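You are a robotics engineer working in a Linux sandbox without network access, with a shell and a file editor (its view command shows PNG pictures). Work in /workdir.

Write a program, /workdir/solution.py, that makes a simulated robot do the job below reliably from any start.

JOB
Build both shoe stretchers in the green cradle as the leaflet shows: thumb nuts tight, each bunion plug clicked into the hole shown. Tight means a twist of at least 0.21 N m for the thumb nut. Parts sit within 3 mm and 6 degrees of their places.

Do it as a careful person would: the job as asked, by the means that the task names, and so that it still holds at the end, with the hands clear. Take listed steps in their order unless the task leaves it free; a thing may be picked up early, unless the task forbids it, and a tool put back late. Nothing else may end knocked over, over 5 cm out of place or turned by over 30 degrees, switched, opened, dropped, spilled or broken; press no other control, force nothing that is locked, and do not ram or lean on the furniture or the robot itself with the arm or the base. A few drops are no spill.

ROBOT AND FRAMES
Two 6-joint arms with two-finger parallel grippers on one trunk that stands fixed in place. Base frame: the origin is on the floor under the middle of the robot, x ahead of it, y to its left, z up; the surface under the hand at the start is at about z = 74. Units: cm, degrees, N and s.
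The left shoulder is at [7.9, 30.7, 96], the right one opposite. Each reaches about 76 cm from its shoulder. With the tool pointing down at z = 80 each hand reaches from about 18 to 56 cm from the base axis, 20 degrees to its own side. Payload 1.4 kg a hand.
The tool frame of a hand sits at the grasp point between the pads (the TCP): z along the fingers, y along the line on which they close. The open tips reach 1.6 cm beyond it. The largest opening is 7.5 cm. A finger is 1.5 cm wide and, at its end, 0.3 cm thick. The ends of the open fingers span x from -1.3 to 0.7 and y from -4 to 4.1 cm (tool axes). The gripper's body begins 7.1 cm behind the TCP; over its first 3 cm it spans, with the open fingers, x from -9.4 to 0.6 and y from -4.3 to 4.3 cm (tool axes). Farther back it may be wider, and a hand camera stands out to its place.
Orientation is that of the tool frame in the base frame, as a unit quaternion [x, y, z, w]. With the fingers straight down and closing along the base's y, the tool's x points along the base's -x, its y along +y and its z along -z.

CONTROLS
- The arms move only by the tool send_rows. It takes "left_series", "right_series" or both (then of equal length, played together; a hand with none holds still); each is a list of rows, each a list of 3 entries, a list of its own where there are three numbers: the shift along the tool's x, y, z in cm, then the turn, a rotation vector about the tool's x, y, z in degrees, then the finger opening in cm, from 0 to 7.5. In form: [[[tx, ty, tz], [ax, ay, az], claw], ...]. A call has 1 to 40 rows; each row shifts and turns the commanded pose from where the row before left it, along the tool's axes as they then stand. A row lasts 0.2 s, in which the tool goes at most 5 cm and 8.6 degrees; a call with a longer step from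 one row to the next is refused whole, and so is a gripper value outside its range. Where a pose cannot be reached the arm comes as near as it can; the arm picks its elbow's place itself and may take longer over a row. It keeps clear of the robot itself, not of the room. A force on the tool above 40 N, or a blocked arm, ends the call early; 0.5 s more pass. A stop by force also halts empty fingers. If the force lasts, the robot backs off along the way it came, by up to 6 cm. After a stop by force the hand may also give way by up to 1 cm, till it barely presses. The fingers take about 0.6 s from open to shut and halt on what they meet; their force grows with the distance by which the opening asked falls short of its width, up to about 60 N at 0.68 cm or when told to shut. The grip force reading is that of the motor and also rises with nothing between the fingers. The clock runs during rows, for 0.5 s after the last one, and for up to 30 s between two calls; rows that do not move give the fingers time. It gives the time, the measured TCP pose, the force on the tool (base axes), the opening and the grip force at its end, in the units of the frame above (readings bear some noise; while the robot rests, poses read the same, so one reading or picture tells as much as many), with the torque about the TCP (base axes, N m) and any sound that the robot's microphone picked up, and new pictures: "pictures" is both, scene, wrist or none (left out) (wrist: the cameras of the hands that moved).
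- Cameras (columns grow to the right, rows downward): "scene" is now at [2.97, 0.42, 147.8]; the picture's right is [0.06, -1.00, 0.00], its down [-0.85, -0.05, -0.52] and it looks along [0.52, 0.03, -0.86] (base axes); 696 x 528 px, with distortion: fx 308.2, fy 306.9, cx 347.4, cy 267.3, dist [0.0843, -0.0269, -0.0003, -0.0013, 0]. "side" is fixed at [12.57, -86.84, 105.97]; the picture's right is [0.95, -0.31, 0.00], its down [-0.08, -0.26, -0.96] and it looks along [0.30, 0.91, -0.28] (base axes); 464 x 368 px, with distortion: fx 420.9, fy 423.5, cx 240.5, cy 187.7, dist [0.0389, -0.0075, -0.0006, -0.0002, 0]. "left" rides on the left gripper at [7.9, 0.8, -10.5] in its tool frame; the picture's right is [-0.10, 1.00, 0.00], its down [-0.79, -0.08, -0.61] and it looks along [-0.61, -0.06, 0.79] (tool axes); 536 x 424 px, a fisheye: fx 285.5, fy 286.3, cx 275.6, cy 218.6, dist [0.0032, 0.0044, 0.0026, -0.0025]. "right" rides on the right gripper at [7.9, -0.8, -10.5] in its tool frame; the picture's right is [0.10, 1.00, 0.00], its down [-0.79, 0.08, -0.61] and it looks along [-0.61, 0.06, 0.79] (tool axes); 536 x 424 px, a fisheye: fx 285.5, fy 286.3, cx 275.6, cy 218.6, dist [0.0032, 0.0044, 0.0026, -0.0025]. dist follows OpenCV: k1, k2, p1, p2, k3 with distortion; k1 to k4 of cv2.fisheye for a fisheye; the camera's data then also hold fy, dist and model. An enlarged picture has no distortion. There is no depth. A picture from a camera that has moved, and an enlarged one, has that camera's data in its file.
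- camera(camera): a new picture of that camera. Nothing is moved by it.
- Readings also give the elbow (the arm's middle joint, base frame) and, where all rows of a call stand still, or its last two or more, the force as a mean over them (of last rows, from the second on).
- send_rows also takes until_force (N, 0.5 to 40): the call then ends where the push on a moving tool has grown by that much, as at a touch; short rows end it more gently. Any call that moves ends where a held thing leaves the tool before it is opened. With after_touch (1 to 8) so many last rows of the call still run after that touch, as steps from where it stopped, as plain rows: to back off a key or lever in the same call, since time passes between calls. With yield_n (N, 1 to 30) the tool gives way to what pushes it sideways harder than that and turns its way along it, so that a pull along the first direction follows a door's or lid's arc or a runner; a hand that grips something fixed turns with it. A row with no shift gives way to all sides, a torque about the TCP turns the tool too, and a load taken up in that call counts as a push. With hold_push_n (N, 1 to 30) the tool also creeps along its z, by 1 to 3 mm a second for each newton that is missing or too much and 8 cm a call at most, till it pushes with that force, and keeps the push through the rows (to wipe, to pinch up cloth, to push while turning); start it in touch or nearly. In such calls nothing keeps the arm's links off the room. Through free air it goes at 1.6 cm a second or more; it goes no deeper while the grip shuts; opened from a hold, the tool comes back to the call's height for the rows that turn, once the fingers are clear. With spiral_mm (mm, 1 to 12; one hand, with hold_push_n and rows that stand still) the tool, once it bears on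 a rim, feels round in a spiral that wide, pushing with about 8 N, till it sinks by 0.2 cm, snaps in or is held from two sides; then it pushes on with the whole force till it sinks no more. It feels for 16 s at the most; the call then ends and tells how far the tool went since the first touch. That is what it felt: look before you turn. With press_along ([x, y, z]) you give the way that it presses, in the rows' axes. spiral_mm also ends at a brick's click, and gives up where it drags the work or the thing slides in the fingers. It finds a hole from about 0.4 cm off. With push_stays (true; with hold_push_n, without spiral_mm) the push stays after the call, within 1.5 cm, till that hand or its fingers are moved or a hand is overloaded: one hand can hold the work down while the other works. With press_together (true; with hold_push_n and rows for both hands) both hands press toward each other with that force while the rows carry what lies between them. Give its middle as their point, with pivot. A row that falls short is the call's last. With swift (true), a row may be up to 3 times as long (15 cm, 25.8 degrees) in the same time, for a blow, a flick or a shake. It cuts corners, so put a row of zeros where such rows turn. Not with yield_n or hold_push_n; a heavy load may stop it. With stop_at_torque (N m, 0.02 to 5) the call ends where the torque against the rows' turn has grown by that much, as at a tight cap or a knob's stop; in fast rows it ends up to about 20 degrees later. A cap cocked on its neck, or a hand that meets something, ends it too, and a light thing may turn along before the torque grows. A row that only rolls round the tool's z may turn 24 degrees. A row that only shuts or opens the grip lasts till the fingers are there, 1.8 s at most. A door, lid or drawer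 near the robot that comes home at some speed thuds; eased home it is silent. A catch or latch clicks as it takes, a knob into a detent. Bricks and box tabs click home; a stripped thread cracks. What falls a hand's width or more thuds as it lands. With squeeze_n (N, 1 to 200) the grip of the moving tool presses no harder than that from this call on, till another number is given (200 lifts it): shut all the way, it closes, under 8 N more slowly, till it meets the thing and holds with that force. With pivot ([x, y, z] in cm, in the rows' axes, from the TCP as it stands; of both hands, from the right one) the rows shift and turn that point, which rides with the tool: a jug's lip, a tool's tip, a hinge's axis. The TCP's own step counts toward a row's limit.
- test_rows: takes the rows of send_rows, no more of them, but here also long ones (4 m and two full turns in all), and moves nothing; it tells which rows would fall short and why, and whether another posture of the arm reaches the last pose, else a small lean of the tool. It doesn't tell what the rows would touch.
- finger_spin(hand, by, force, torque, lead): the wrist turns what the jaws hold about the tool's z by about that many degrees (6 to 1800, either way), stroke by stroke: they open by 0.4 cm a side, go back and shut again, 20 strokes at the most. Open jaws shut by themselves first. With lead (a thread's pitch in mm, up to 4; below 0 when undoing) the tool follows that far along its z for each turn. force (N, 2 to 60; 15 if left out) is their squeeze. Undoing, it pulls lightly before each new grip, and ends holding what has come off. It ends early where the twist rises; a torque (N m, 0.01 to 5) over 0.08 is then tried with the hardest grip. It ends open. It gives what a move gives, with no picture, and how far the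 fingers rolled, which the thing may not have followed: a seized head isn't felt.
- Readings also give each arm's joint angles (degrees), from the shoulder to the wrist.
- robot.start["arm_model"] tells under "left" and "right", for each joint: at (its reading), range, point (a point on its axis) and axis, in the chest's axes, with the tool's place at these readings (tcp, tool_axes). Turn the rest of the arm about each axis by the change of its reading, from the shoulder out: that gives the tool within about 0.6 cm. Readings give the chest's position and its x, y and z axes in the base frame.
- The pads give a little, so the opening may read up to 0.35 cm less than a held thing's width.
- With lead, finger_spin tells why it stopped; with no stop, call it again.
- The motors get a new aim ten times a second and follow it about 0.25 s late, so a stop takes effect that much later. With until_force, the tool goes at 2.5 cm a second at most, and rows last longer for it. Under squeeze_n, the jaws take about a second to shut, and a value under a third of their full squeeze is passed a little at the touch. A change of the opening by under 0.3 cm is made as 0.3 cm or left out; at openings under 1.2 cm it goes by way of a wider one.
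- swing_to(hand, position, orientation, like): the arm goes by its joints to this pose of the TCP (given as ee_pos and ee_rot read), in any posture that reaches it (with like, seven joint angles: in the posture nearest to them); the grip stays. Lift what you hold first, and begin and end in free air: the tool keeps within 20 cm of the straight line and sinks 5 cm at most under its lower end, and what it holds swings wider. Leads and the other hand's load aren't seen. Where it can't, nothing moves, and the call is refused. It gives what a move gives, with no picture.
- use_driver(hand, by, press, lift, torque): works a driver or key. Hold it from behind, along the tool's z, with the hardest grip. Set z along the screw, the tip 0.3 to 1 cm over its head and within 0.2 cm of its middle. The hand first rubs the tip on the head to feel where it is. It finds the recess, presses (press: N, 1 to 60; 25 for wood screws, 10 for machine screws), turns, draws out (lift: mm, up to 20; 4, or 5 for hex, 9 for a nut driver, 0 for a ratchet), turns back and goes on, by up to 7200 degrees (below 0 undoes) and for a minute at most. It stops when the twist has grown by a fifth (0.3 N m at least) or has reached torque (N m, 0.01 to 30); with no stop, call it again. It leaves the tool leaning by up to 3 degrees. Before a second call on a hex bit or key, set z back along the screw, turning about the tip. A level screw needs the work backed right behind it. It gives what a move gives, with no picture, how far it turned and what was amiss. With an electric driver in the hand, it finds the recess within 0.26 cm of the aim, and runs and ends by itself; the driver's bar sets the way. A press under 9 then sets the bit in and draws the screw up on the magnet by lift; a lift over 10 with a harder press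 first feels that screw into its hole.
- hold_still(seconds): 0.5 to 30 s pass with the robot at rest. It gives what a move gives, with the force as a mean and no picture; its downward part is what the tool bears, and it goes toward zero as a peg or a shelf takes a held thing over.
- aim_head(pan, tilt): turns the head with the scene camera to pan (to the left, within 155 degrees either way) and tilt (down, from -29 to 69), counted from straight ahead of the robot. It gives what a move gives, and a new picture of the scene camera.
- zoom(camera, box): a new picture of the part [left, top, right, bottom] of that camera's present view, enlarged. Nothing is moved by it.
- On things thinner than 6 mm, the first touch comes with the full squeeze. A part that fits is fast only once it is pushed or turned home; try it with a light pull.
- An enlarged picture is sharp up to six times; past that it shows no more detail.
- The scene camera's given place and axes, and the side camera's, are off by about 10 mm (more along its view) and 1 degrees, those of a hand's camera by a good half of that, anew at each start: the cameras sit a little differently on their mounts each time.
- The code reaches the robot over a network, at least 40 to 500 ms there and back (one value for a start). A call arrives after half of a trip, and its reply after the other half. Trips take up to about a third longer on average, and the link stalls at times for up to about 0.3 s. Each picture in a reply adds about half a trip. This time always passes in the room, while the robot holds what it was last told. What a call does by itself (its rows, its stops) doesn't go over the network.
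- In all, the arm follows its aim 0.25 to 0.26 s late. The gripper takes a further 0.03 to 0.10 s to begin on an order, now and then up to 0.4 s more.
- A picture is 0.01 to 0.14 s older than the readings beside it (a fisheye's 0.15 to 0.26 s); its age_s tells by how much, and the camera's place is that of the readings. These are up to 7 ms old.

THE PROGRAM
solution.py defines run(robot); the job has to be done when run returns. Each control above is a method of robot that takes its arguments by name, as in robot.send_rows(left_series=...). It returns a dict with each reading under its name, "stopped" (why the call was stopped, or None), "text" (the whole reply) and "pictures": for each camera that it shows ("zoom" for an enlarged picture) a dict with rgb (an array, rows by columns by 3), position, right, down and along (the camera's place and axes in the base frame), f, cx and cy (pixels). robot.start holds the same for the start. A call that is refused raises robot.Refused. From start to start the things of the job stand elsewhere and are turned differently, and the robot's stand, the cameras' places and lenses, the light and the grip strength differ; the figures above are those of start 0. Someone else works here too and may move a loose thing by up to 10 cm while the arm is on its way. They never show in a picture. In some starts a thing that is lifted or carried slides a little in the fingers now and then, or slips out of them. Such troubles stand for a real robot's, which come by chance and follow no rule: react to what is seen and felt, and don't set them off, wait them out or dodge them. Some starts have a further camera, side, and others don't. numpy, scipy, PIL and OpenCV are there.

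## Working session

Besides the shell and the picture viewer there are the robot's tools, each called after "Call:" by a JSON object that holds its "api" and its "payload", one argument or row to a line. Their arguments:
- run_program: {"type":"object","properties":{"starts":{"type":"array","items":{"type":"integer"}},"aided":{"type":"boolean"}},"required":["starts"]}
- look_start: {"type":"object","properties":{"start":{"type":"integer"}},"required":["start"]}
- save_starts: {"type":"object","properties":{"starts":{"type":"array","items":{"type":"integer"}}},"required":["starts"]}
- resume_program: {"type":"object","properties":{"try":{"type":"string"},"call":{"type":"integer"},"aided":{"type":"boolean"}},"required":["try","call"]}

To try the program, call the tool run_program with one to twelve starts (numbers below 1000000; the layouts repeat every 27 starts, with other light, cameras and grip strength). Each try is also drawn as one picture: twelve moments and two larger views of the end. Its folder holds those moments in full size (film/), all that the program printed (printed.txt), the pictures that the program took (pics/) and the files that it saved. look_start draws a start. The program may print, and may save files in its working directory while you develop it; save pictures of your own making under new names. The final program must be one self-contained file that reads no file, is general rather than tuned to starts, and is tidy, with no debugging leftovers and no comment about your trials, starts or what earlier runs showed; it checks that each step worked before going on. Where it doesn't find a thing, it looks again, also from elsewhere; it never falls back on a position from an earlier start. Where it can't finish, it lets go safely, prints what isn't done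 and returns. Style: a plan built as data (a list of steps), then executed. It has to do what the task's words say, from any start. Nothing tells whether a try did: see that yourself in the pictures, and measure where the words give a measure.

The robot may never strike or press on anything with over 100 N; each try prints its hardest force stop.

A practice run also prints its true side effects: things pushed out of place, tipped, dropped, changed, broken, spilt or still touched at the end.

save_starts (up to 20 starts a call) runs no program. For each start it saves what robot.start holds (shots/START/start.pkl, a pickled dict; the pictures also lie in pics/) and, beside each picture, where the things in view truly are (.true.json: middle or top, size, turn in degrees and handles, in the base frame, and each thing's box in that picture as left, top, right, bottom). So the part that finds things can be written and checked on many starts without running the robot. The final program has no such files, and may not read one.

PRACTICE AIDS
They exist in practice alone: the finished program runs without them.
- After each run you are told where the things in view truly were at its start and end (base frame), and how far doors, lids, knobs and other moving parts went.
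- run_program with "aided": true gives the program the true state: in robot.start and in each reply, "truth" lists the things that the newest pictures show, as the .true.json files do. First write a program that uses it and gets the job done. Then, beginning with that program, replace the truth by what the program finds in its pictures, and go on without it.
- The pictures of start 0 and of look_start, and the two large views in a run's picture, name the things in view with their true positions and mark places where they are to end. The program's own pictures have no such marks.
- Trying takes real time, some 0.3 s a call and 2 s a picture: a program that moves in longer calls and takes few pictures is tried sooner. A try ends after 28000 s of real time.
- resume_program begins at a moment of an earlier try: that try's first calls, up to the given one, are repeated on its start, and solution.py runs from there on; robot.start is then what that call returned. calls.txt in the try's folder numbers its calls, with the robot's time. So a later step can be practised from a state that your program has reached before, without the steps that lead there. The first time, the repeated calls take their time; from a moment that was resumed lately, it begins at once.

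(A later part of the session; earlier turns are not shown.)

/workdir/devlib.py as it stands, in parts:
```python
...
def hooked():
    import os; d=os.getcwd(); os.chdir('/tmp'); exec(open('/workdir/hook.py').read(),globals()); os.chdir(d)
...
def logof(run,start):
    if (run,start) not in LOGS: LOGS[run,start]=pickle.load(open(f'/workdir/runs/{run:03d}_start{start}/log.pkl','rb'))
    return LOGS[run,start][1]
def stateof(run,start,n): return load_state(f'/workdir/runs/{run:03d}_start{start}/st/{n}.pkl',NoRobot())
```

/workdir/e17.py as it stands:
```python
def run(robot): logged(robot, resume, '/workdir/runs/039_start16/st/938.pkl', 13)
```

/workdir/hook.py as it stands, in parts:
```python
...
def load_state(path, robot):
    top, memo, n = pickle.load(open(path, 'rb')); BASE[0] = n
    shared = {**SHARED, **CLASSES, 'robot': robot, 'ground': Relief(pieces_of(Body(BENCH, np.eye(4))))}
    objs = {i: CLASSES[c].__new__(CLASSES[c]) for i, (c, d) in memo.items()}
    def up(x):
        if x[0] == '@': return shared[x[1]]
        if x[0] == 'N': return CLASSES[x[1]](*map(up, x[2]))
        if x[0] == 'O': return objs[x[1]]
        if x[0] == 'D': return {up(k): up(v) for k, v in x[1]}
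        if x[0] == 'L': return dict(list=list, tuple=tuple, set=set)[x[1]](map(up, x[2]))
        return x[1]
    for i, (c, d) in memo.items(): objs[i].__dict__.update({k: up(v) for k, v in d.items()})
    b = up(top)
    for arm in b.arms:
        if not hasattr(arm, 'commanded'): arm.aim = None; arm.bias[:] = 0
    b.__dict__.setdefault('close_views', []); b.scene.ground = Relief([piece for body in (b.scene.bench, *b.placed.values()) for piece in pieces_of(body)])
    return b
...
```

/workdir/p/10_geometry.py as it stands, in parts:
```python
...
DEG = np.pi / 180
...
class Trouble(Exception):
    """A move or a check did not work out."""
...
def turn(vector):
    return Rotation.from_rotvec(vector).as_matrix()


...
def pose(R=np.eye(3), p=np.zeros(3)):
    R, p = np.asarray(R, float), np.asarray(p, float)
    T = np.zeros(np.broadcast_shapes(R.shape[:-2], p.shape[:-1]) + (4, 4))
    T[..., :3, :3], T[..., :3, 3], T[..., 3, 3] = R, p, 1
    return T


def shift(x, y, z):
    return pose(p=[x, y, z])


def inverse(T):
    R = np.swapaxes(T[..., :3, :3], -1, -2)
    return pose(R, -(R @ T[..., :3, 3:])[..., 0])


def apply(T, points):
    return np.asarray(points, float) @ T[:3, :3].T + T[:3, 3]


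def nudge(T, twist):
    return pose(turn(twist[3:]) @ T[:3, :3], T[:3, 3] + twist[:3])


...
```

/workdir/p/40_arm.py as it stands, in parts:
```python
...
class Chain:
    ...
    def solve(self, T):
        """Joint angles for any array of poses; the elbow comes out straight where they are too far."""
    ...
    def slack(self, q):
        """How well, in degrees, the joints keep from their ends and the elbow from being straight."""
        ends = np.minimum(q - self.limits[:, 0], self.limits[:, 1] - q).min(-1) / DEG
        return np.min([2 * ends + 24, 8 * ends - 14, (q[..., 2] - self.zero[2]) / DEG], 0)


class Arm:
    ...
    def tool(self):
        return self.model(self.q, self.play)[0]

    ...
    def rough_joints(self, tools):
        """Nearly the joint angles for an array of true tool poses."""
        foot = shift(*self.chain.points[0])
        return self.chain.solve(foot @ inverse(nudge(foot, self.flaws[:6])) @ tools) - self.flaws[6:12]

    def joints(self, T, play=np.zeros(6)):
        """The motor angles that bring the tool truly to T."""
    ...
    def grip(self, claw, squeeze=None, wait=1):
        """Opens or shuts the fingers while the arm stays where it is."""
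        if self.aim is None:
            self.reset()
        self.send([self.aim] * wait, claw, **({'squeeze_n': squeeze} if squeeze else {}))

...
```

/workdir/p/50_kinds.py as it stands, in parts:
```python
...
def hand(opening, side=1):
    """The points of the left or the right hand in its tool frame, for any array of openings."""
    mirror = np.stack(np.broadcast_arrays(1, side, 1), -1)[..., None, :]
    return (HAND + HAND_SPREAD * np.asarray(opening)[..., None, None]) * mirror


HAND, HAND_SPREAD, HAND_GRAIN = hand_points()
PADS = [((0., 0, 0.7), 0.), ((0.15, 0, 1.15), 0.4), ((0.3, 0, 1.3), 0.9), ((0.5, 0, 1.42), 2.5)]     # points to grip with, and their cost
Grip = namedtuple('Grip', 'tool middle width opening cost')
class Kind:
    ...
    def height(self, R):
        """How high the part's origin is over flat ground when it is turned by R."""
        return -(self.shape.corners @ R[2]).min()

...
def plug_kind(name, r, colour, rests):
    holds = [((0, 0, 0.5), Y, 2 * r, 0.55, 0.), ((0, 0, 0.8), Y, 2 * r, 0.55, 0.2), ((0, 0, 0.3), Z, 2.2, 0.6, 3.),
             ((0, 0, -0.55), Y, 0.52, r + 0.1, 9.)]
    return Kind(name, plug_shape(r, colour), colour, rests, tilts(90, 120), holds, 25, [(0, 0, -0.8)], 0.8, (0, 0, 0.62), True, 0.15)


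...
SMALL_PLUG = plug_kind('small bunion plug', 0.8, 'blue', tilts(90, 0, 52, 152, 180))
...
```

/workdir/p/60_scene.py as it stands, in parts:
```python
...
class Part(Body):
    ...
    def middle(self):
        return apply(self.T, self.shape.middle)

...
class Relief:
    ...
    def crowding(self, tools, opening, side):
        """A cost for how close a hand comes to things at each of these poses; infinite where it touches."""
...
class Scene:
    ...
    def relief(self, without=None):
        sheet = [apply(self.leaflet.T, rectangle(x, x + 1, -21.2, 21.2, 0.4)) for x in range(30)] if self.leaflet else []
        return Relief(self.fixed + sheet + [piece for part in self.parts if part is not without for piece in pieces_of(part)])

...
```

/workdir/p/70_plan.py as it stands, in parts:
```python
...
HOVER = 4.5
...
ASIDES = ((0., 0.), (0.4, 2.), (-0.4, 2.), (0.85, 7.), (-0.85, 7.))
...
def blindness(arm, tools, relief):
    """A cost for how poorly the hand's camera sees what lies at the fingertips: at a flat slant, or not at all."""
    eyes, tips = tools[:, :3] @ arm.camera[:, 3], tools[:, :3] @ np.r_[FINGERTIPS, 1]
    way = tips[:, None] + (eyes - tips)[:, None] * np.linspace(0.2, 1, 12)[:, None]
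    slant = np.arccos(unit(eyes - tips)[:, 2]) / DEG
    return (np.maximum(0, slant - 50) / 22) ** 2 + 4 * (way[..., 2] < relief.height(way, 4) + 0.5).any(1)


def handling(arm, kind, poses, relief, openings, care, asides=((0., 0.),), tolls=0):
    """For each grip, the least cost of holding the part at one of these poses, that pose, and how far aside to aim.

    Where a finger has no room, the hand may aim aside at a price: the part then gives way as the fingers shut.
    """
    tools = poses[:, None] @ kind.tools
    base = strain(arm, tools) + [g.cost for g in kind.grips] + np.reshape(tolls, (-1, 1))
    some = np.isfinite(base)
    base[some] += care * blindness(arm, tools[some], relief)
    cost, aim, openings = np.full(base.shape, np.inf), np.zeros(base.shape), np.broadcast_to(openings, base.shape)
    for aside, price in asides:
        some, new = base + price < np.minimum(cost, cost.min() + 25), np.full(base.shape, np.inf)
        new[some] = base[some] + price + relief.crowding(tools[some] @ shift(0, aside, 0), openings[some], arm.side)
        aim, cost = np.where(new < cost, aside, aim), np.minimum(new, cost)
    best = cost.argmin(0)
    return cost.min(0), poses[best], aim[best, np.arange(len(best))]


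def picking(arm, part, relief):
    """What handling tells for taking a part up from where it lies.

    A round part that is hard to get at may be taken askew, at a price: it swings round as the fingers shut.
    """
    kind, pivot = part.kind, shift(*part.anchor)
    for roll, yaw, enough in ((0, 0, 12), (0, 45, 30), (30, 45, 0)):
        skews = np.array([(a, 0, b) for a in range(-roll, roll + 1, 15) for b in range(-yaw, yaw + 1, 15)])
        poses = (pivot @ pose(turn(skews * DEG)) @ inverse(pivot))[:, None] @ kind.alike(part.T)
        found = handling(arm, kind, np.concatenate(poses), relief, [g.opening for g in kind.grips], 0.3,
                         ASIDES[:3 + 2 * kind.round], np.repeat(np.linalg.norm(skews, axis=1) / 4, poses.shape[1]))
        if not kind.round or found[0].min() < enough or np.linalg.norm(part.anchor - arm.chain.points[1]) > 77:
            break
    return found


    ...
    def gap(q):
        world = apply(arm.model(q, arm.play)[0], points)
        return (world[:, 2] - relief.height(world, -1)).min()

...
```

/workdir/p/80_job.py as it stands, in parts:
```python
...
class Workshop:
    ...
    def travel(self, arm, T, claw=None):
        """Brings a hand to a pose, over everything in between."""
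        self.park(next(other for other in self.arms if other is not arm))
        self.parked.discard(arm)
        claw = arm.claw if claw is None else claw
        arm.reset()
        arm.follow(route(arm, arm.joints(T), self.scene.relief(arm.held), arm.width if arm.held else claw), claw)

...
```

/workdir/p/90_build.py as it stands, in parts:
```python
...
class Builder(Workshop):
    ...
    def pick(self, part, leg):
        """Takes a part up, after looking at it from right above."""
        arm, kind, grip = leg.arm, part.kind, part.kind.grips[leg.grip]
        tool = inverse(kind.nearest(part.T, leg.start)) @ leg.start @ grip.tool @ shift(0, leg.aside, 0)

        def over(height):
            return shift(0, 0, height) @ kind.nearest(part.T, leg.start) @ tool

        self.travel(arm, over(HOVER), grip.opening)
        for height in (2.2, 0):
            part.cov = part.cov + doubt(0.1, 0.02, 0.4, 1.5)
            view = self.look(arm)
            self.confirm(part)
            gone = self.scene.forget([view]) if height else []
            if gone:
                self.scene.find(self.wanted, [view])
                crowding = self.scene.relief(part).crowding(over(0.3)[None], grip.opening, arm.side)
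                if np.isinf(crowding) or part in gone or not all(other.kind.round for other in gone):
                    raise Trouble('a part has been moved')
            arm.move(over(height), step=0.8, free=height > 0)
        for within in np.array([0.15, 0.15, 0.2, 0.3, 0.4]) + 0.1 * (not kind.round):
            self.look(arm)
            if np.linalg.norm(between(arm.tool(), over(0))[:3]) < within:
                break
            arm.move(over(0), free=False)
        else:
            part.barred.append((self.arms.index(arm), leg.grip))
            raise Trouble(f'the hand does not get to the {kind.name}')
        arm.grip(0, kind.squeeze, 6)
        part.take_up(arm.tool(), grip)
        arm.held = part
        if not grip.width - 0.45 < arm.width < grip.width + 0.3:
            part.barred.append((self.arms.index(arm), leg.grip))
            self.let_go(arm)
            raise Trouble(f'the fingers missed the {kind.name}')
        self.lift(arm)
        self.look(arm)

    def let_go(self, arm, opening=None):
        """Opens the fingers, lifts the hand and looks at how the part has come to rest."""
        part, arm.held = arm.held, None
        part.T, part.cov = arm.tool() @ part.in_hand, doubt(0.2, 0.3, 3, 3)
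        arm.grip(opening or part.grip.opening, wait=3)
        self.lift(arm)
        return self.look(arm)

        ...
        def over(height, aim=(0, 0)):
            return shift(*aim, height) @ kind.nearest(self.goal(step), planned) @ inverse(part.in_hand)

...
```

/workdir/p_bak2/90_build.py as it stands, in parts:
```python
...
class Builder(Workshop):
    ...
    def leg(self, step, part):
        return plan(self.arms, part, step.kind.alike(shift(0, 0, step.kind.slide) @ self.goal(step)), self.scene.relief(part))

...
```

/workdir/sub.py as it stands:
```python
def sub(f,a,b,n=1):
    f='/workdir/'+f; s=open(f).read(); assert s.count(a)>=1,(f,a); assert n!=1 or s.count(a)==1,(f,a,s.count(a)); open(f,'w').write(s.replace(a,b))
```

```bash
cd /workdir; cut -c1-190 runs/040_start16/dev.txt | head -70; ls runs/040_start16/v
```

```text
[938] ===== small bunion plug in the right cedar toe half clock 2028.0
[943]   look r corr [-0.03  0.29 -0.05 -0.08 -0.23  0.13] b 0.71/359 
[947]   look r corr [-0.01 -0.05  0.01 -0.01 -0.04 -0.09] b 0.76/410 
[951]   look r corr [ 0.07  0.12 -0.08 -0.03 -0.09 -0.03] b 0.72/784 
[952] examined small bunion p [ 18.74 -30.42   0.18] tilt 179.7 yaw  176.8 m 0.71 n 69
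[952] pick small bunion p [ 18.74 -30.42   0.18] tilt 179.7 yaw  176.8 m 0.71 n 69 right STAGE [-13.35 -22.76   0.8 ] price 57.9 lean 55 30 mid [ 0.    0.   -0.55] aside 0.4
[955]   look r corr [ 0.02  0.    0.05 -0.   -0.13 -0.03] b 0.80/205 
[957]   look r corr [ 0.03  0.01  0.06  0.06 -0.17 -0.02] b 0.80/221 
[959]   look r corr [ 0.08 -0.12  0.01  0.01 -0.12 -0.08] b 0.75/239 
[961]   look r corr [ 0.06 -0.08  0.01 -0.04 -0.07 -0.06] b 0.74/241 
[963]   look r corr [ 0.02 -0.05 -0.02 -0.04  0.   -0.03] b 0.74/242 
[967]   look r corr [-0.01 -0.04  0.02 -0.01  0.01 -0.06] b 0.81/207 
[967] let go small bunion p [ 18.92 -30.11   0.27] tilt 152.4 yaw   71.2 m 0.06 n 44 [27.05 -3.55]
[967] NOTE TROUBLE Trouble the fingers missed the small bunion plug | pick < bring < do < attempt
[974] NOTE forgot small bunion p [ 18.92 -30.11   0.27] tilt 152.4 yaw   71.2 m 0.06 n 44
[974] ===== small bunion plug in the right cedar toe half clock 2036.9
[977]   look r corr [-0.06  0.13 -0.04  0.   -0.06  0.04] b 0.69/384 
[981]   look r corr [ 0.02 -0.05 -0.08 -0.09 -0.07 -0.1 ] b 0.73/426 
[982] examined small bunion p [ 20.14 -29.33   0.25] tilt 152.9 yaw -168.7 m 0.71 n 57
[982] NOTE TROUBLE Trouble neither hand can get at the small bunion plug | plan < bring < do < attempt
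[989] ===== small bunion plug in the right cedar toe half clock 2036.9
[992]   look r corr [-0.02  0.03 -0.01 -0.02 -0.11 -0.  ] b 0.69/377 
[996]   look r corr [-0.02 -0.05  0.03 -0.02 -0.03 -0.07] b 0.76/407 
[997] examined small bunion p [ 20.14 -29.33   0.24] tilt 152.9 yaw -169.4 m 0.73 n 56
[997] NOTE TROUBLE Trouble neither hand can get at the small bunion plug | plan < bring < do < attempt
[1004] ===== small bunion plug in the right cedar toe half clock 2036.9
[1007]   look r corr [-0.06  0.11 -0.01  0.05 -0.05  0.07] b 0.68/372 
[1011]   look r corr [-0.02 -0.03  0.01 -0.01 -0.01 -0.07] b 0.76/410 
[1012] examined small bunion p [ 20.12 -29.34   0.24] tilt 152.9 yaw -169.1 m 0.73 n 57
[1012] pick small bunion p [ 20.12 -29.34   0.24] tilt 152.9 yaw -169.1 m 0.73 n 57 right STAGE [-13.35 -22.76   0.8 ] price 69.5 lean 56 10 mid [0.  0.  0.5] aside 0.85
[1013] NOTE TROUBLE Trouble the right arm does not reach that far | joints < travel < pick < bring < do < attempt
[1015] ===== END ['small bunion plug in the right cedar toe half', 'large bunion plug in the left beech toe half', 'large bunion plug in the right cedar toe half', 'large bunion plug in the 
[1015] ===== END
0943.jpg
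0947.jpg
0951.jpg
0952x.jpg
0955.jpg
0957.jpg
0959.jpg
0961.jpg
0963.jpg
0967.jpg
0977.jpg
0981.jpg
0982x.jpg
0992.jpg
0996.jpg
0997x.jpg
1007.jpg
1011.jpg
1012x.jpg
```

```bash
cd /workdir && python3 - <<'E'
import cv2,numpy as np
ims=[cv2.imread(f'/workdir/runs/040_start16/v/{n:04d}.jpg') for n in (957,959,963,967)]
cv2.imwrite('/workdir/viz/m.png',np.vstack([np.hstack(ims[:2]),np.hstack(ims[2:])]))
E
python3 - <<'E'
from devlib import *
L=logof(40,16)
for i,(n,k,r) in enumerate(L[15:30]):
    if n=='send_rows': print(939+15+i,n,len(k['right_series']),k['right_series'][-1][2],r['right_ee_pos'],r['right_gripper_width'],r['right_ft_force'],r['right_joint angles'])
E
```

```text
954 send_rows 14 2.3200000000000003 [73.46, -11.14, 81.5] 2.33 [-9.8, -3.3, 0.6] [15.9, 75.0, 0.0, 38.6, 13.0, 101.7, 45.6]
956 send_rows 5 2.3200000000000003 [73.66, -11.07, 79.06] 2.33 [-15.0, -4.9, 2.9] [16.0, 78.2, 0.0, 38.2, 9.8, 102.0, 44.9]
958 send_rows 4 2.3200000000000003 [73.79, -10.56, 77.15] 2.33 [-16.2, -5.8, 3.2] [16.4, 81.4, 0.0, 36.4, 7.9, 102.6, 45.7]
960 send_rows 2 2.3200000000000003 [73.6, -10.35, 76.87] 2.33 [-10.2, -3.0, 1.0] [16.4, 81.9, 0.0, 35.4, 9.1, 101.6, 45.4]
962 send_rows 2 2.3200000000000003 [73.55, -10.36, 76.9] 2.33 [3.7, 0.8, -2.6] [16.7, 81.8, 0.0, 35.5, 9.2, 102.7, 45.2]
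964 send_rows 6 0.0 [73.4, -10.37, 76.8] 0.0 [6.1, 0.9, -1.0] [16.8, 81.8, 0.0, 35.5, 9.7, 102.9, 45.1]
965 send_rows 3 2.3200000000000003 [73.48, -10.36, 76.83] 2.3 [-2.3, -0.5, 0.4] [16.7, 81.8, 0.0, 35.4, 9.5, 102.8, 45.1]
966 send_rows 7 2.3200000000000003 [73.35, -10.14, 81.04] 2.3 [-1.5, -0.4, -2.6] [17.0, 77.0, 0.0, 35.4, 14.6, 102.9, 44.9]
```

View /workdir/viz/m.png

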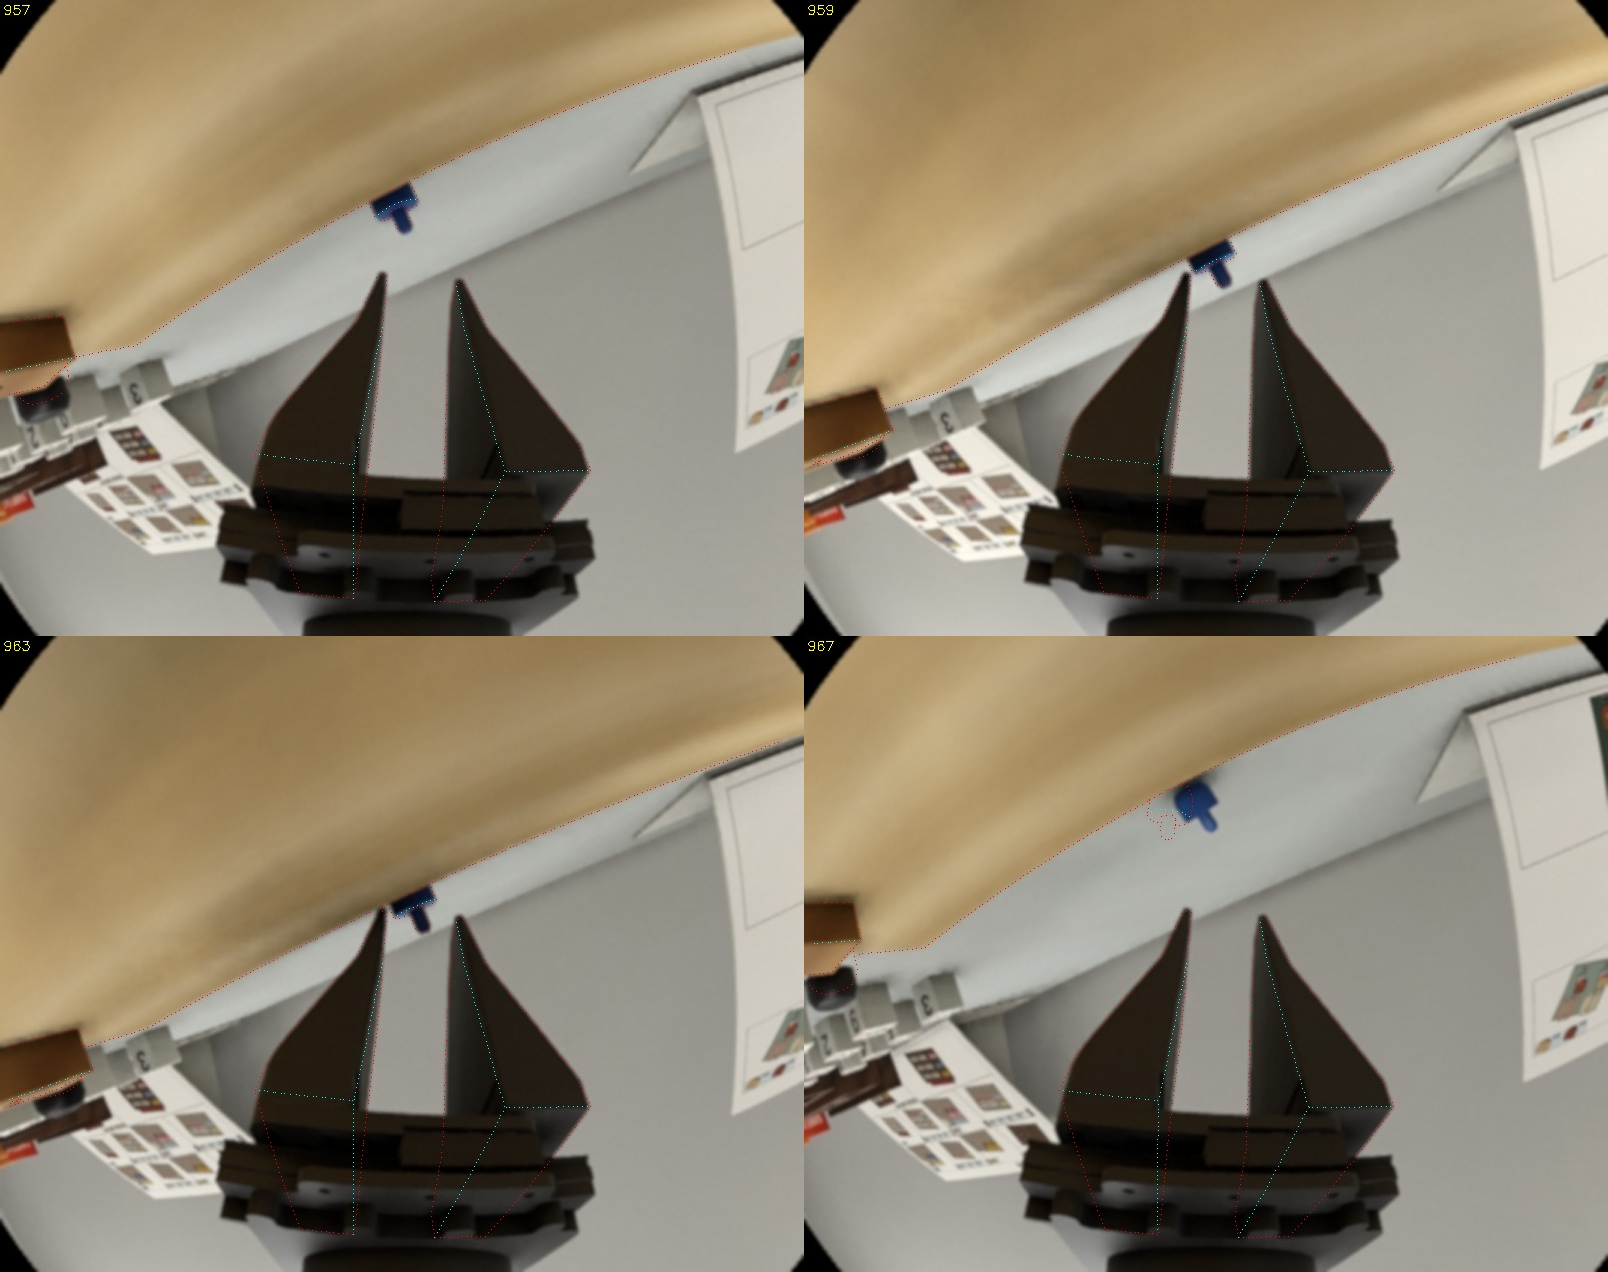

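```bash
cd /workdir && cat > /tmp/ed.py <<'E'
from sub import sub
sub('p/50_kinds.py','''    holds = [((0, 0, 0.5), Y, 2 * r, 0.55, 0.), ((0, 0, 0.8), Y, 2 * r, 0.55, 0.2), ((0, 0, 0.3), Z, 2.2, 0.6, 3.),
             ((0, 0, -0.55), Y, 0.52, r + 0.1, 9.)]
''','''    holds = [((0, 0, z), Y, 2 * r, 0.55, cost) for z, cost in ((0.5, 0.), (0.8, 0.2), (0.12, 4.))]
    holds += [((0, 0, 0.3), Z, 2.2, 0.6, 3.), ((0, 0, -0.55), Y, 0.52, r + 0.1, 9.)]
''')
sub('p/70_plan.py','''np.reshape(tolls, (-1, 1))''','''tolls''')
sub('p/70_plan.py','''        found = handling(arm, kind, np.concatenate(poses), relief, [g.opening for g in kind.grips], 0.3,
                         ASIDES[:3 + 2 * kind.round], np.repeat(np.linalg.norm(skews, axis=1) / 4, poses.shape[1]))
''','''        tolls = np.repeat(np.linalg.norm(skews, axis=1), poses.shape[1])[:, None] / (2.5 * widths)
        found = handling(arm, kind, np.concatenate(poses), relief, openings, 0.3, ASIDES[:3 + 2 * kind.round], tolls)
''')
sub('p/70_plan.py','''    kind, pivot = part.kind, shift(*part.anchor)
''','''    kind, pivot = part.kind, shift(*part.anchor)
    widths, openings = np.array([(g.width, g.opening) for g in kind.grips]).T
''')
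E
PYTHONPATH=. python3 /tmp/ed.py; cat > u6.py <<'E'
from devlib import *; hooked()
b=stateof(39,16,938)
part=[p for p in b.scene.parts if p.kind is SMALL_PLUG and not p.seated][0]
R_=turn(np.pi*X); part.T=pose(R_,np.array([18.76,-30.42,0.5]))
arm=b.arms[1]; relief=b.scene.relief(part); kind=part.kind
c,P,a=picking(arm,part,relief)
for g in np.argsort(c)[:25]:
    G=kind.grips[g]; T=P[g]@G.tool@shift(0,a[g],0); pts=apply(T,hand(G.opening,-1)); gap=pts[:,2]-relief.height(pts)
    print(f'{c[g]:.1f} mid {G.middle[2]} w {G.width} pad',apply(inverse(G.tool),G.middle),'aside',a[g],'lean',round(np.arccos(-T[2,2])/DEG),'askew',round(np.arcsin(T[2,1])/DEG),'slack',round(arm.chain.slack(arm.rough_joints(T))),round(arm.chain.slack(arm.joints(T))),'crowd',relief.crowding(T[None],G.opening,-1),'gaps',np.array([gap[HAND_GRAIN==k].min() for k in range(3)]),'blind',blindness(arm,T[None],relief))
E
python3 u6.py
```

```text
31.4 mid -0.55 w 0.52 pad [0.5  0.   1.42] aside 0.0 lean 55 askew 0 slack 18 15 crowd [3.2] gaps [1.   2.61 0.66] blind [3.]
34.9 mid -0.55 w 0.52 pad [0.15 0.   1.15] aside 0.0 lean 55 askew 0 slack 18 14 crowd [9.] gaps [0.85 2.17 0.22] blind [3.]
35.2 mid -0.55 w 0.52 pad [0.3 0.  1.3] aside 0.0 lean 55 askew 0 slack 18 15 crowd [9.] gaps [0.77 2.38 0.43] blind [3.]
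42.1 mid 0.12 w 1.6 pad [0.5  0.   1.42] aside 0.85 lean 56 askew 30 slack 27 25 crowd [3.2] gaps [0.12 1.13 0.61] blind [2.58]
43.5 mid 0.12 w 1.6 pad [0.5  0.   1.42] aside 0.85 lean 53 askew 29 slack 16 12 crowd [3.2] gaps [0.18 1.29 1.34] blind [2.17]
43.7 mid 0.12 w 1.6 pad [0.5  0.   1.42] aside 0.85 lean 53 askew 27 slack 16 13 crowd [3.2] gaps [0.19 1.3  1.13] blind [2.28]
45.1 mid 0.12 w 1.6 pad [0.5  0.   1.42] aside 0.85 lean 54 askew 25 slack 16 13 crowd [3.2] gaps [0.2  1.31 0.83] blind [2.45]
47.0 mid 0.12 w 1.6 pad [0.5  0.   1.42] aside 0.85 lean 55 askew 30 slack 15 11 crowd [3.2] gaps [0.13 1.15 0.74] blind [2.5]
47.7 mid 0.12 w 1.6 pad [0.5  0.   1.42] aside 0.4 lean 55 askew 23 slack 20 17 crowd [9.] gaps [0.04 1.14 0.24] blind [2.7]
48.2 mid -0.55 w 0.52 pad [0.5  0.   1.42] aside 0.0 lean 57 askew -14 slack 20 17 crowd [9.] gaps [0.57 1.92 0.3 ] blind [3.05]
52.7 mid 0.12 w 1.6 pad [0.5  0.   1.42] aside 0.85 lean 57 askew 27 slack 23 20 crowd [9.] gaps [0.14 1.15 0.24] blind [2.81]
53.3 mid -0.55 w 0.52 pad [0.3 0.  1.3] aside -0.85 lean 57 askew -14 slack 21 18 crowd [9.] gaps [0.81 1.91 0.28] blind [3.05]
55.3 mid -0.55 w 0.52 pad [0.3 0.  1.3] aside 0.0 lean 56 askew 30 slack 22 19 crowd [3.2] gaps [0.16 1.15 0.51] blind [2.61]
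56.6 mid -0.55 w 0.52 pad [0.5  0.   1.42] aside 0.4 lean 56 askew 30 slack 21 19 crowd [0.7] gaps [0.56 1.55 0.91] blind [2.61]
57.0 mid -0.55 w 0.52 pad [0.15 0.   1.15] aside 0.4 lean 56 askew 30 slack 21 18 crowd [3.2] gaps [0.18 1.17 0.53] blind [2.61]
57.4 mid -0.55 w 0.52 pad [0.15 0.   1.15] aside 0.4 lean 57 askew 29 slack 30 29 crowd [9.] gaps [0.18 1.15 0.24] blind [2.79]
59.4 mid -0.55 w 0.52 pad [0.5  0.   1.42] aside 0.0 lean 55 askew 30 slack 18 15 crowd [0.7] gaps [0.38 1.41 0.9 ] blind [2.5]
59.6 mid -0.55 w 0.52 pad [0.5  0.   1.42] aside 0.0 lean 57 askew 27 slack 33 31 crowd [9.] gaps [0.39 1.37 0.21] blind [2.93]
60.0 mid -0.55 w 0.52 pad [0.3 0.  1.3] aside 0.0 lean 55 askew 30 slack 19 15 crowd [3.2] gaps [0.18 1.21 0.7 ] blind [2.5]
63.7 mid -0.55 w 0.52 pad [0.15 0.   1.15] aside 0.0 lean 54 askew 25 slack 21 18 crowd [3.2] gaps [0.1  1.21 0.65] blind [2.45]
63.8 mid -0.55 w 0.52 pad [0.3 0.  1.3] aside 0.0 lean 54 askew 25 slack 21 19 crowd [3.2] gaps [0.29 1.4  0.84] blind [2.45]
64.6 mid -0.55 w 0.52 pad [0.5  0.   1.42] aside 0.0 lean 54 askew -23 slack 20 17 crowd [9.] gaps [0.05 1.65 0.23] blind [2.25]
76.3 mid -0.55 w 0.52 pad [0.3 0.  1.3] aside 0.0 lean 57 askew 27 slack 26 24 crowd [9.] gaps [0.22 1.23 0.23] blind [2.81]
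77.6 mid -0.55 w 0.52 pad [0.15 0.   1.15] aside 0.0 lean 55 askew 23 slack 21 18 crowd [9.] gaps [0.14 1.23 0.27] blind [2.7]
77.7 mid -0.55 w 0.52 pad [0.3 0.  1.3] aside 0.0 lean 55 askew 23 slack 22 19 crowd [9.] gaps [0.33 1.43 0.46] blind [2.7]
```

```bash
cd /workdir && cat > /tmp/ed.py <<'E'
from sub import sub
sub('p/50_kinds.py','''((0.3, 0, 1.3), 0.9), ((0.5, 0, 1.42), 2.5)]''','''((0.3, 0, 1.3), 1.), ((0.5, 0, 1.42), 6.5)]''')
sub('p/40_arm.py','''        foot = shift(*self.chain.points[0])
        return self.chain.solve(foot @ inverse(nudge(foot, self.flaws[:6])) @ tools) - self.flaws[6:12]
''','''        foot, tip = shift(*self.chain.points[0]), self.mount @ nudge(np.eye(4), self.flaws[-18:-12])
        return self.chain.solve(foot @ inverse(nudge(foot, self.flaws[:6])) @ tools @ inverse(tip)) - self.flaws[6:12]
''')
sub('p/90_build.py','''            part.barred.append((self.arms.index(arm), leg.grip))
            raise Trouble(f'the hand does not get''','''            raise Trouble(f'the hand does not get''')
sub('p/90_build.py','''            part.barred.append((self.arms.index(arm), leg.grip))
            self.let_go(arm)''','''            self.let_go(arm)''')
sub('p/90_build.py','''        self.travel(arm, over(HOVER), grip.opening)
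''','''        part.tried.append((self.arms.index(arm), leg.grip))
        self.travel(arm, over(HOVER), grip.opening)
''')
E
PYTHONPATH=. python3 /tmp/ed.py; sed -i 's/\.barred/.tried/g' p/*.py; sed -i "s/    b.__dict__.setdefault('close_views', \[\]);/    [p.__dict__.setdefault('tried', []) for p in b.scene.parts]; b.__dict__.setdefault('close_views', []);/" hook.py; python3 u6.py | head -8; ./mk e17.py
```

```text
37.4 mid -0.55 w 0.52 pad [0.3 0.  1.3] aside 0.0 lean 55 askew 0 slack 15 15 crowd [9.] gaps [0.77 2.38 0.43] blind [3.]
46.6 mid 0.12 w 1.6 pad [0.5  0.   1.42] aside 0.85 lean 56 askew 30 slack 26 25 crowd [3.2] gaps [0.12 1.13 0.61] blind [2.58]
48.4 mid 0.12 w 1.6 pad [0.5  0.   1.42] aside 0.85 lean 57 askew 29 slack 27 27 crowd [9.] gaps [0.11 1.09 0.26] blind [2.79]
48.6 mid 0.12 w 1.6 pad [0.5  0.   1.42] aside 0.85 lean 53 askew 29 slack 13 12 crowd [3.2] gaps [0.18 1.29 1.34] blind [2.17]
50.1 mid 0.12 w 1.6 pad [0.5  0.   1.42] aside 0.85 lean 54 askew 25 slack 13 13 crowd [3.2] gaps [0.2  1.31 0.83] blind [2.45]
51.7 mid -0.55 w 0.52 pad [0.5  0.   1.42] aside 0.4 lean 56 askew 15 slack 23 23 crowd [9.] gaps [0.93 2.05 0.22] blind [3.13]
52.6 mid 0.12 w 1.6 pad [0.5  0.   1.42] aside 0.4 lean 55 askew 23 slack 18 17 crowd [9.] gaps [0.04 1.14 0.24] blind [2.7]
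52.8 mid 0.12 w 1.6 pad [0.5  0.   1.42] aside 0.85 lean 55 askew 30 slack 11 11 crowd [3.2] gaps [0.13 1.15 0.74] blind [2.5]
```

Call:
{"api": "resume_program", "payload": {
  "try": "039_start16",
  "call": 938
}}

```text
start 16: the program ran to its end; ended at 2619 s after 265 calls; force stops 0; side effects: none; picture: runs/041_start16/film.png
truly, at the start (base frame, cm): stretcher spindle middle [55.0, 38.0, 78.1], turned 0.0 degrees; left beech toe half middle [63.1, 53.9, 76.7], turned 0.0 degrees; right beech toe half middle [63.1, 46.2, 76.7], turned 0.0 degrees; beech heel block middle [38.7, 61.6, 76.3], turned -81.0 degrees; stretcher spindle middle [55.0, 1.0, 78.1], turned 0.0 degrees; left cedar toe half middle [63.1, -7.1, 76.7], turned 0.0 degrees; right cedar toe half middle [63.1, -14.8, 76.7], turned 0.0 degrees; cedar heel block middle [50.3, -8.3, 76.3], turned 173.0 degrees; thumb nut middle [38.6, 45.8, 75.8], turned 143.0 degrees; thumb nut middle [36.3, -17.3, 75.4], turned -90.0 degrees; small bunion plug middle [53.1, 47.8, 75.7], turned -2.0 degrees; small bunion plug middle [45.8, 55.6, 75.7], turned -38.0 degrees; small bunion plug middle [74.3, -10.9, 75.1], turned 152.0 degrees; small bunion plug middle [43.0, -18.0, 75.7], turned -117.0 degrees; large bunion plug middle [49.9, 44.2, 76.0], turned -114.0 degrees; large bunion plug middle [51.4, -16.5, 76.0], turned 2.0 degrees
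truly, at the end (base frame, cm): stretcher spindle middle [54.0, 25.7, 79.5], turned 0.0 degrees; left beech toe half middle [64.2, 28.2, 78.7], turned -2.0 degrees; right beech toe half middle [64.1, 23.1, 78.7], turned -1.0 degrees; beech heel block middle [46.2, 25.7, 79.9], turned -1.0 degrees; stretcher spindle middle [53.9, 13.3, 79.5], turned 0.0 degrees; left cedar toe half middle [64.1, 15.8, 78.7], turned 0.0 degrees; right cedar toe half middle [64.0, 10.7, 78.7], turned 0.0 degrees; cedar heel block middle [46.1, 13.4, 79.9], turned -1.0 degrees; thumb nut middle [46.1, 25.8, 82.2], turned 141.0 degrees; thumb nut middle [46.0, 13.4, 82.2], turned -154.0 degrees; small bunion plug middle [67.7, 27.7, 79.8], turned 138.0 degrees; small bunion plug middle [67.6, 15.4, 79.8], turned 175.0 degrees; small bunion plug middle [59.1, 23.6, 80.7], turned -113.0 degrees; large bunion plug middle [49.9, 44.2, 76.0], turned -114.0 degrees; large bunion plug middle [51.4, -16.5, 76.0], turned 2.0 degrees; large bunion plug middle [67.6, -24.2, 76.0], turned -171.0 degrees
small bunion plug in the right cedar toe half: the fingers missed the small bunion plug
small bunion plug in the right cedar toe half: found no small bunion plug
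small bunion plug in the right cedar toe half: found no small bunion plug
small bunion plug in the right cedar toe half: found no small bunion plug
```

```bash
cd /workdir; ./sx 041_start16; cut -c1-190 runs/041_start16/dev.txt | head -32
```

```text
[938] small right cedar: Sr(t180 p61.0 55/35)  down(m0.09) 
    [967] !! Trouble the fingers missed the small bunion plug | pick < bring < do < attempt
     [974 NOTE forgot small bunion p [ 18.57 -30.61  -0.31] tilt 179.3 yaw   30.] 
[974] small right cedar:  [1045 SEARCH small bunion plug 110 s] 
    [1045] !! Trouble found no small bunion plug | choose < bring < do < attempt
    
[1052] small right cedar:  [1123 SEARCH small bunion plug 104 s] 
    [1123] !! Trouble found no small bunion plug | choose < bring < do < attempt
    
[1130] small right cedar:  [1201 SEARCH small bunion plug 108 s] 
    [1201] !! Trouble found no small bunion plug | choose < bring < do < attempt
    
[1203] END ['small right cedar', 'large left beech', 'large right cedar', 'large left cedar']: 
[1203] END: 
[938] ===== small bunion plug in the right cedar toe half clock 2028.0
[943]   look r corr [-0.03  0.12 -0.06 -0.07 -0.13 -0.04] b 0.68/397 
[947]   look r corr [-0.01 -0.03  0.    0.02 -0.05 -0.08] b 0.76/408 
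[951]   look r corr [ 0.09  0.1  -0.09 -0.02 -0.08 -0.03] b 0.72/782 
[952] examined small bunion p [ 18.59 -30.46   0.22] tilt 179.9 yaw  147.4 m 0.72 n 58
[952] pick small bunion p [ 18.59 -30.46   0.22] tilt 179.9 yaw  147.4 m 0.72 n 58 right STAGE [-13.35 -22.76   0.8 ] price 61.0 lean 55 35 mid [ 0.    0.   -0.55] aside 0.0
[955]   look r corr [-0.06 -0.02 -0.23 -0.05  0.21 -0.06] b 0.83/180 
[957]   look r corr [ 0.09 -0.04  0.22  0.   -0.28 -0.06] b 0.78/240 
[959]   look r corr [ 0.02  0.14  0.07  0.11 -0.15  0.12] b 0.77/226 
[961]   look r corr [ 0.   -0.07 -0.05 -0.03  0.04 -0.05] b 0.75/232 
[963]   look r corr [ 0.02  0.    0.06  0.03 -0.07  0.  ] b 0.75/228 
[967]   look r corr [ 0.    0.11  0.08 -0.01 -0.12  0.09] b 0.82/202 
[967] let go small bunion p [ 18.57 -30.61  -0.31] tilt 179.3 yaw   30.8 m 0.09 n 34 [26.96 -4.02]
[967] NOTE TROUBLE Trouble the fingers missed the small bunion plug | pick < bring < do < attempt
[974] NOTE forgot small bunion p [ 18.57 -30.61  -0.31] tilt 179.3 yaw   30.8 m 0.09 n 34
[974] ===== small bunion plug in the right cedar toe half clock 2036.9
[979]   look r corr [ 0.04 -0.05  0.09  0.   -0.08  0.07] b 0.74/557 
[984]   look l corr [-0.03  0.01 -0.01 -0.07 -0.02 -0.  ] b 0.79/579 
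[987]   look l corr [ 0.   -0.1  -0.04 -0.03 -0.01 -0.09] b 0.80/348 
[990]   look l corr [-0.05 -0.22 -0.01 -0.03 -0.04 -0.27] b 0.68/387 
[993]   look l corr [-0.   -0.03 -0.    0.03  0.05 -0.03] b 0.75/785 
[997]   look l corr [ 0.02 -0.14  0.06  0.02 -0.1  -0.19] b 0.78/560 
[1000]   look l corr [-0.05 -0.14  0.   -0.04  0.07 -0.17] b 0.73/477 
[1005]   look r corr [-0.04  0.09 -0.03  0.08 -0.08  0.04] b 0.68/286 
[1010]   look l corr [-0.01  0.03 -0.01  0.11 -0.06  0.11] b 0.83/442 
[1015]   look r corr [-0.03  0.04  0.01  0.02 -0.04  0.07] b 0.68/593 
[1020]   look l corr [-0.01  0.01 -0.04 -0.01  0.01 -0.05] b 0.79/580 
[1023]   look l corr [-0.   -0.06 -0.03  0.04 -0.02 -0.  ] b 0.80/352 
[1026]   look l corr [-0.05 -0.19 -0.02 -0.03 -0.08 -0.16] b 0.68/379 
[1029]   look l corr [-0.03  0.02 -0.07 -0.06  0.    0.09] b 0.73/679 
[1032]   look l corr [ 0.03  0.   -0.   -0.02 -0.02 -0.12] b 0.76/1064 
[1035]   look l corr [-0.09 -0.03 -0.01  0.01  0.09 -0.08] b 0.76/663 
```

```bash
cd /workdir && python3 - <<'E'
import cv2,numpy as np
ims=[cv2.resize(cv2.imread(f'/workdir/runs/041_start16/v/{n:04d}.jpg')[130:400,250:590],None,fx=2,fy=2,interpolation=cv2.INTER_CUBIC) for n in (959,961,963,967)]
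cv2.imwrite('/workdir/viz/m.png',np.vstack([np.hstack(ims[:2]),np.hstack(ims[2:])]))
from devlib import *
L=logof(41,16)
for i,(n,k,r) in enumerate(L[15:30]):
    if n=='send_rows': print(939+15+i,n,len(k['right_series']),k['right_series'][-1][2],r['right_ee_pos'],r['right_gripper_width'],r['right_ft_force'],r['right_joint angles'])
E
```

```text
954 send_rows 8 2.3200000000000003 [73.59, -10.67, 81.93] 2.33 [10.4, 2.8, -0.7] [16.5, 78.8, 0.0, 29.3, 16.6, 93.6, 4.3]
956 send_rows 5 2.3200000000000003 [72.92, -10.75, 78.49] 2.33 [-7.2, -2.6, 1.7] [16.5, 81.1, 0.0, 31.0, 14.7, 92.9, 3.4]
958 send_rows 4 2.3200000000000003 [73.38, -11.01, 76.51] 2.33 [-9.2, -3.1, 2.0] [16.3, 84.8, 0.0, 28.5, 12.7, 93.4, 4.1]
960 send_rows 2 2.3200000000000003 [73.49, -11.27, 76.64] 2.33 [7.9, 3.4, -3.2] [16.1, 84.7, 0.0, 28.6, 12.7, 93.5, 3.9]
962 send_rows 2 2.3200000000000003 [73.53, -11.2, 76.67] 2.33 [-0.4, 0.7, -0.7] [16.1, 84.3, 0.0, 29.4, 11.8, 93.3, 3.7]
964 send_rows 6 0.0 [73.61, -11.19, 77.02] 0.0 [-4.5, -1.1, -0.1] [16.1, 84.4, 0.0, 28.4, 12.7, 93.4, 3.7]
965 send_rows 3 2.3200000000000003 [73.58, -11.13, 77.02] 2.3 [-1.3, -0.7, 0.2] [16.2, 84.4, 0.0, 28.5, 12.6, 93.4, 3.7]
966 send_rows 7 2.3200000000000003 [73.47, -11.43, 80.89] 2.3 [-0.1, 1.8, -1.8] [15.9, 80.0, 0.0, 28.3, 17.8, 93.1, 3.5]
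```

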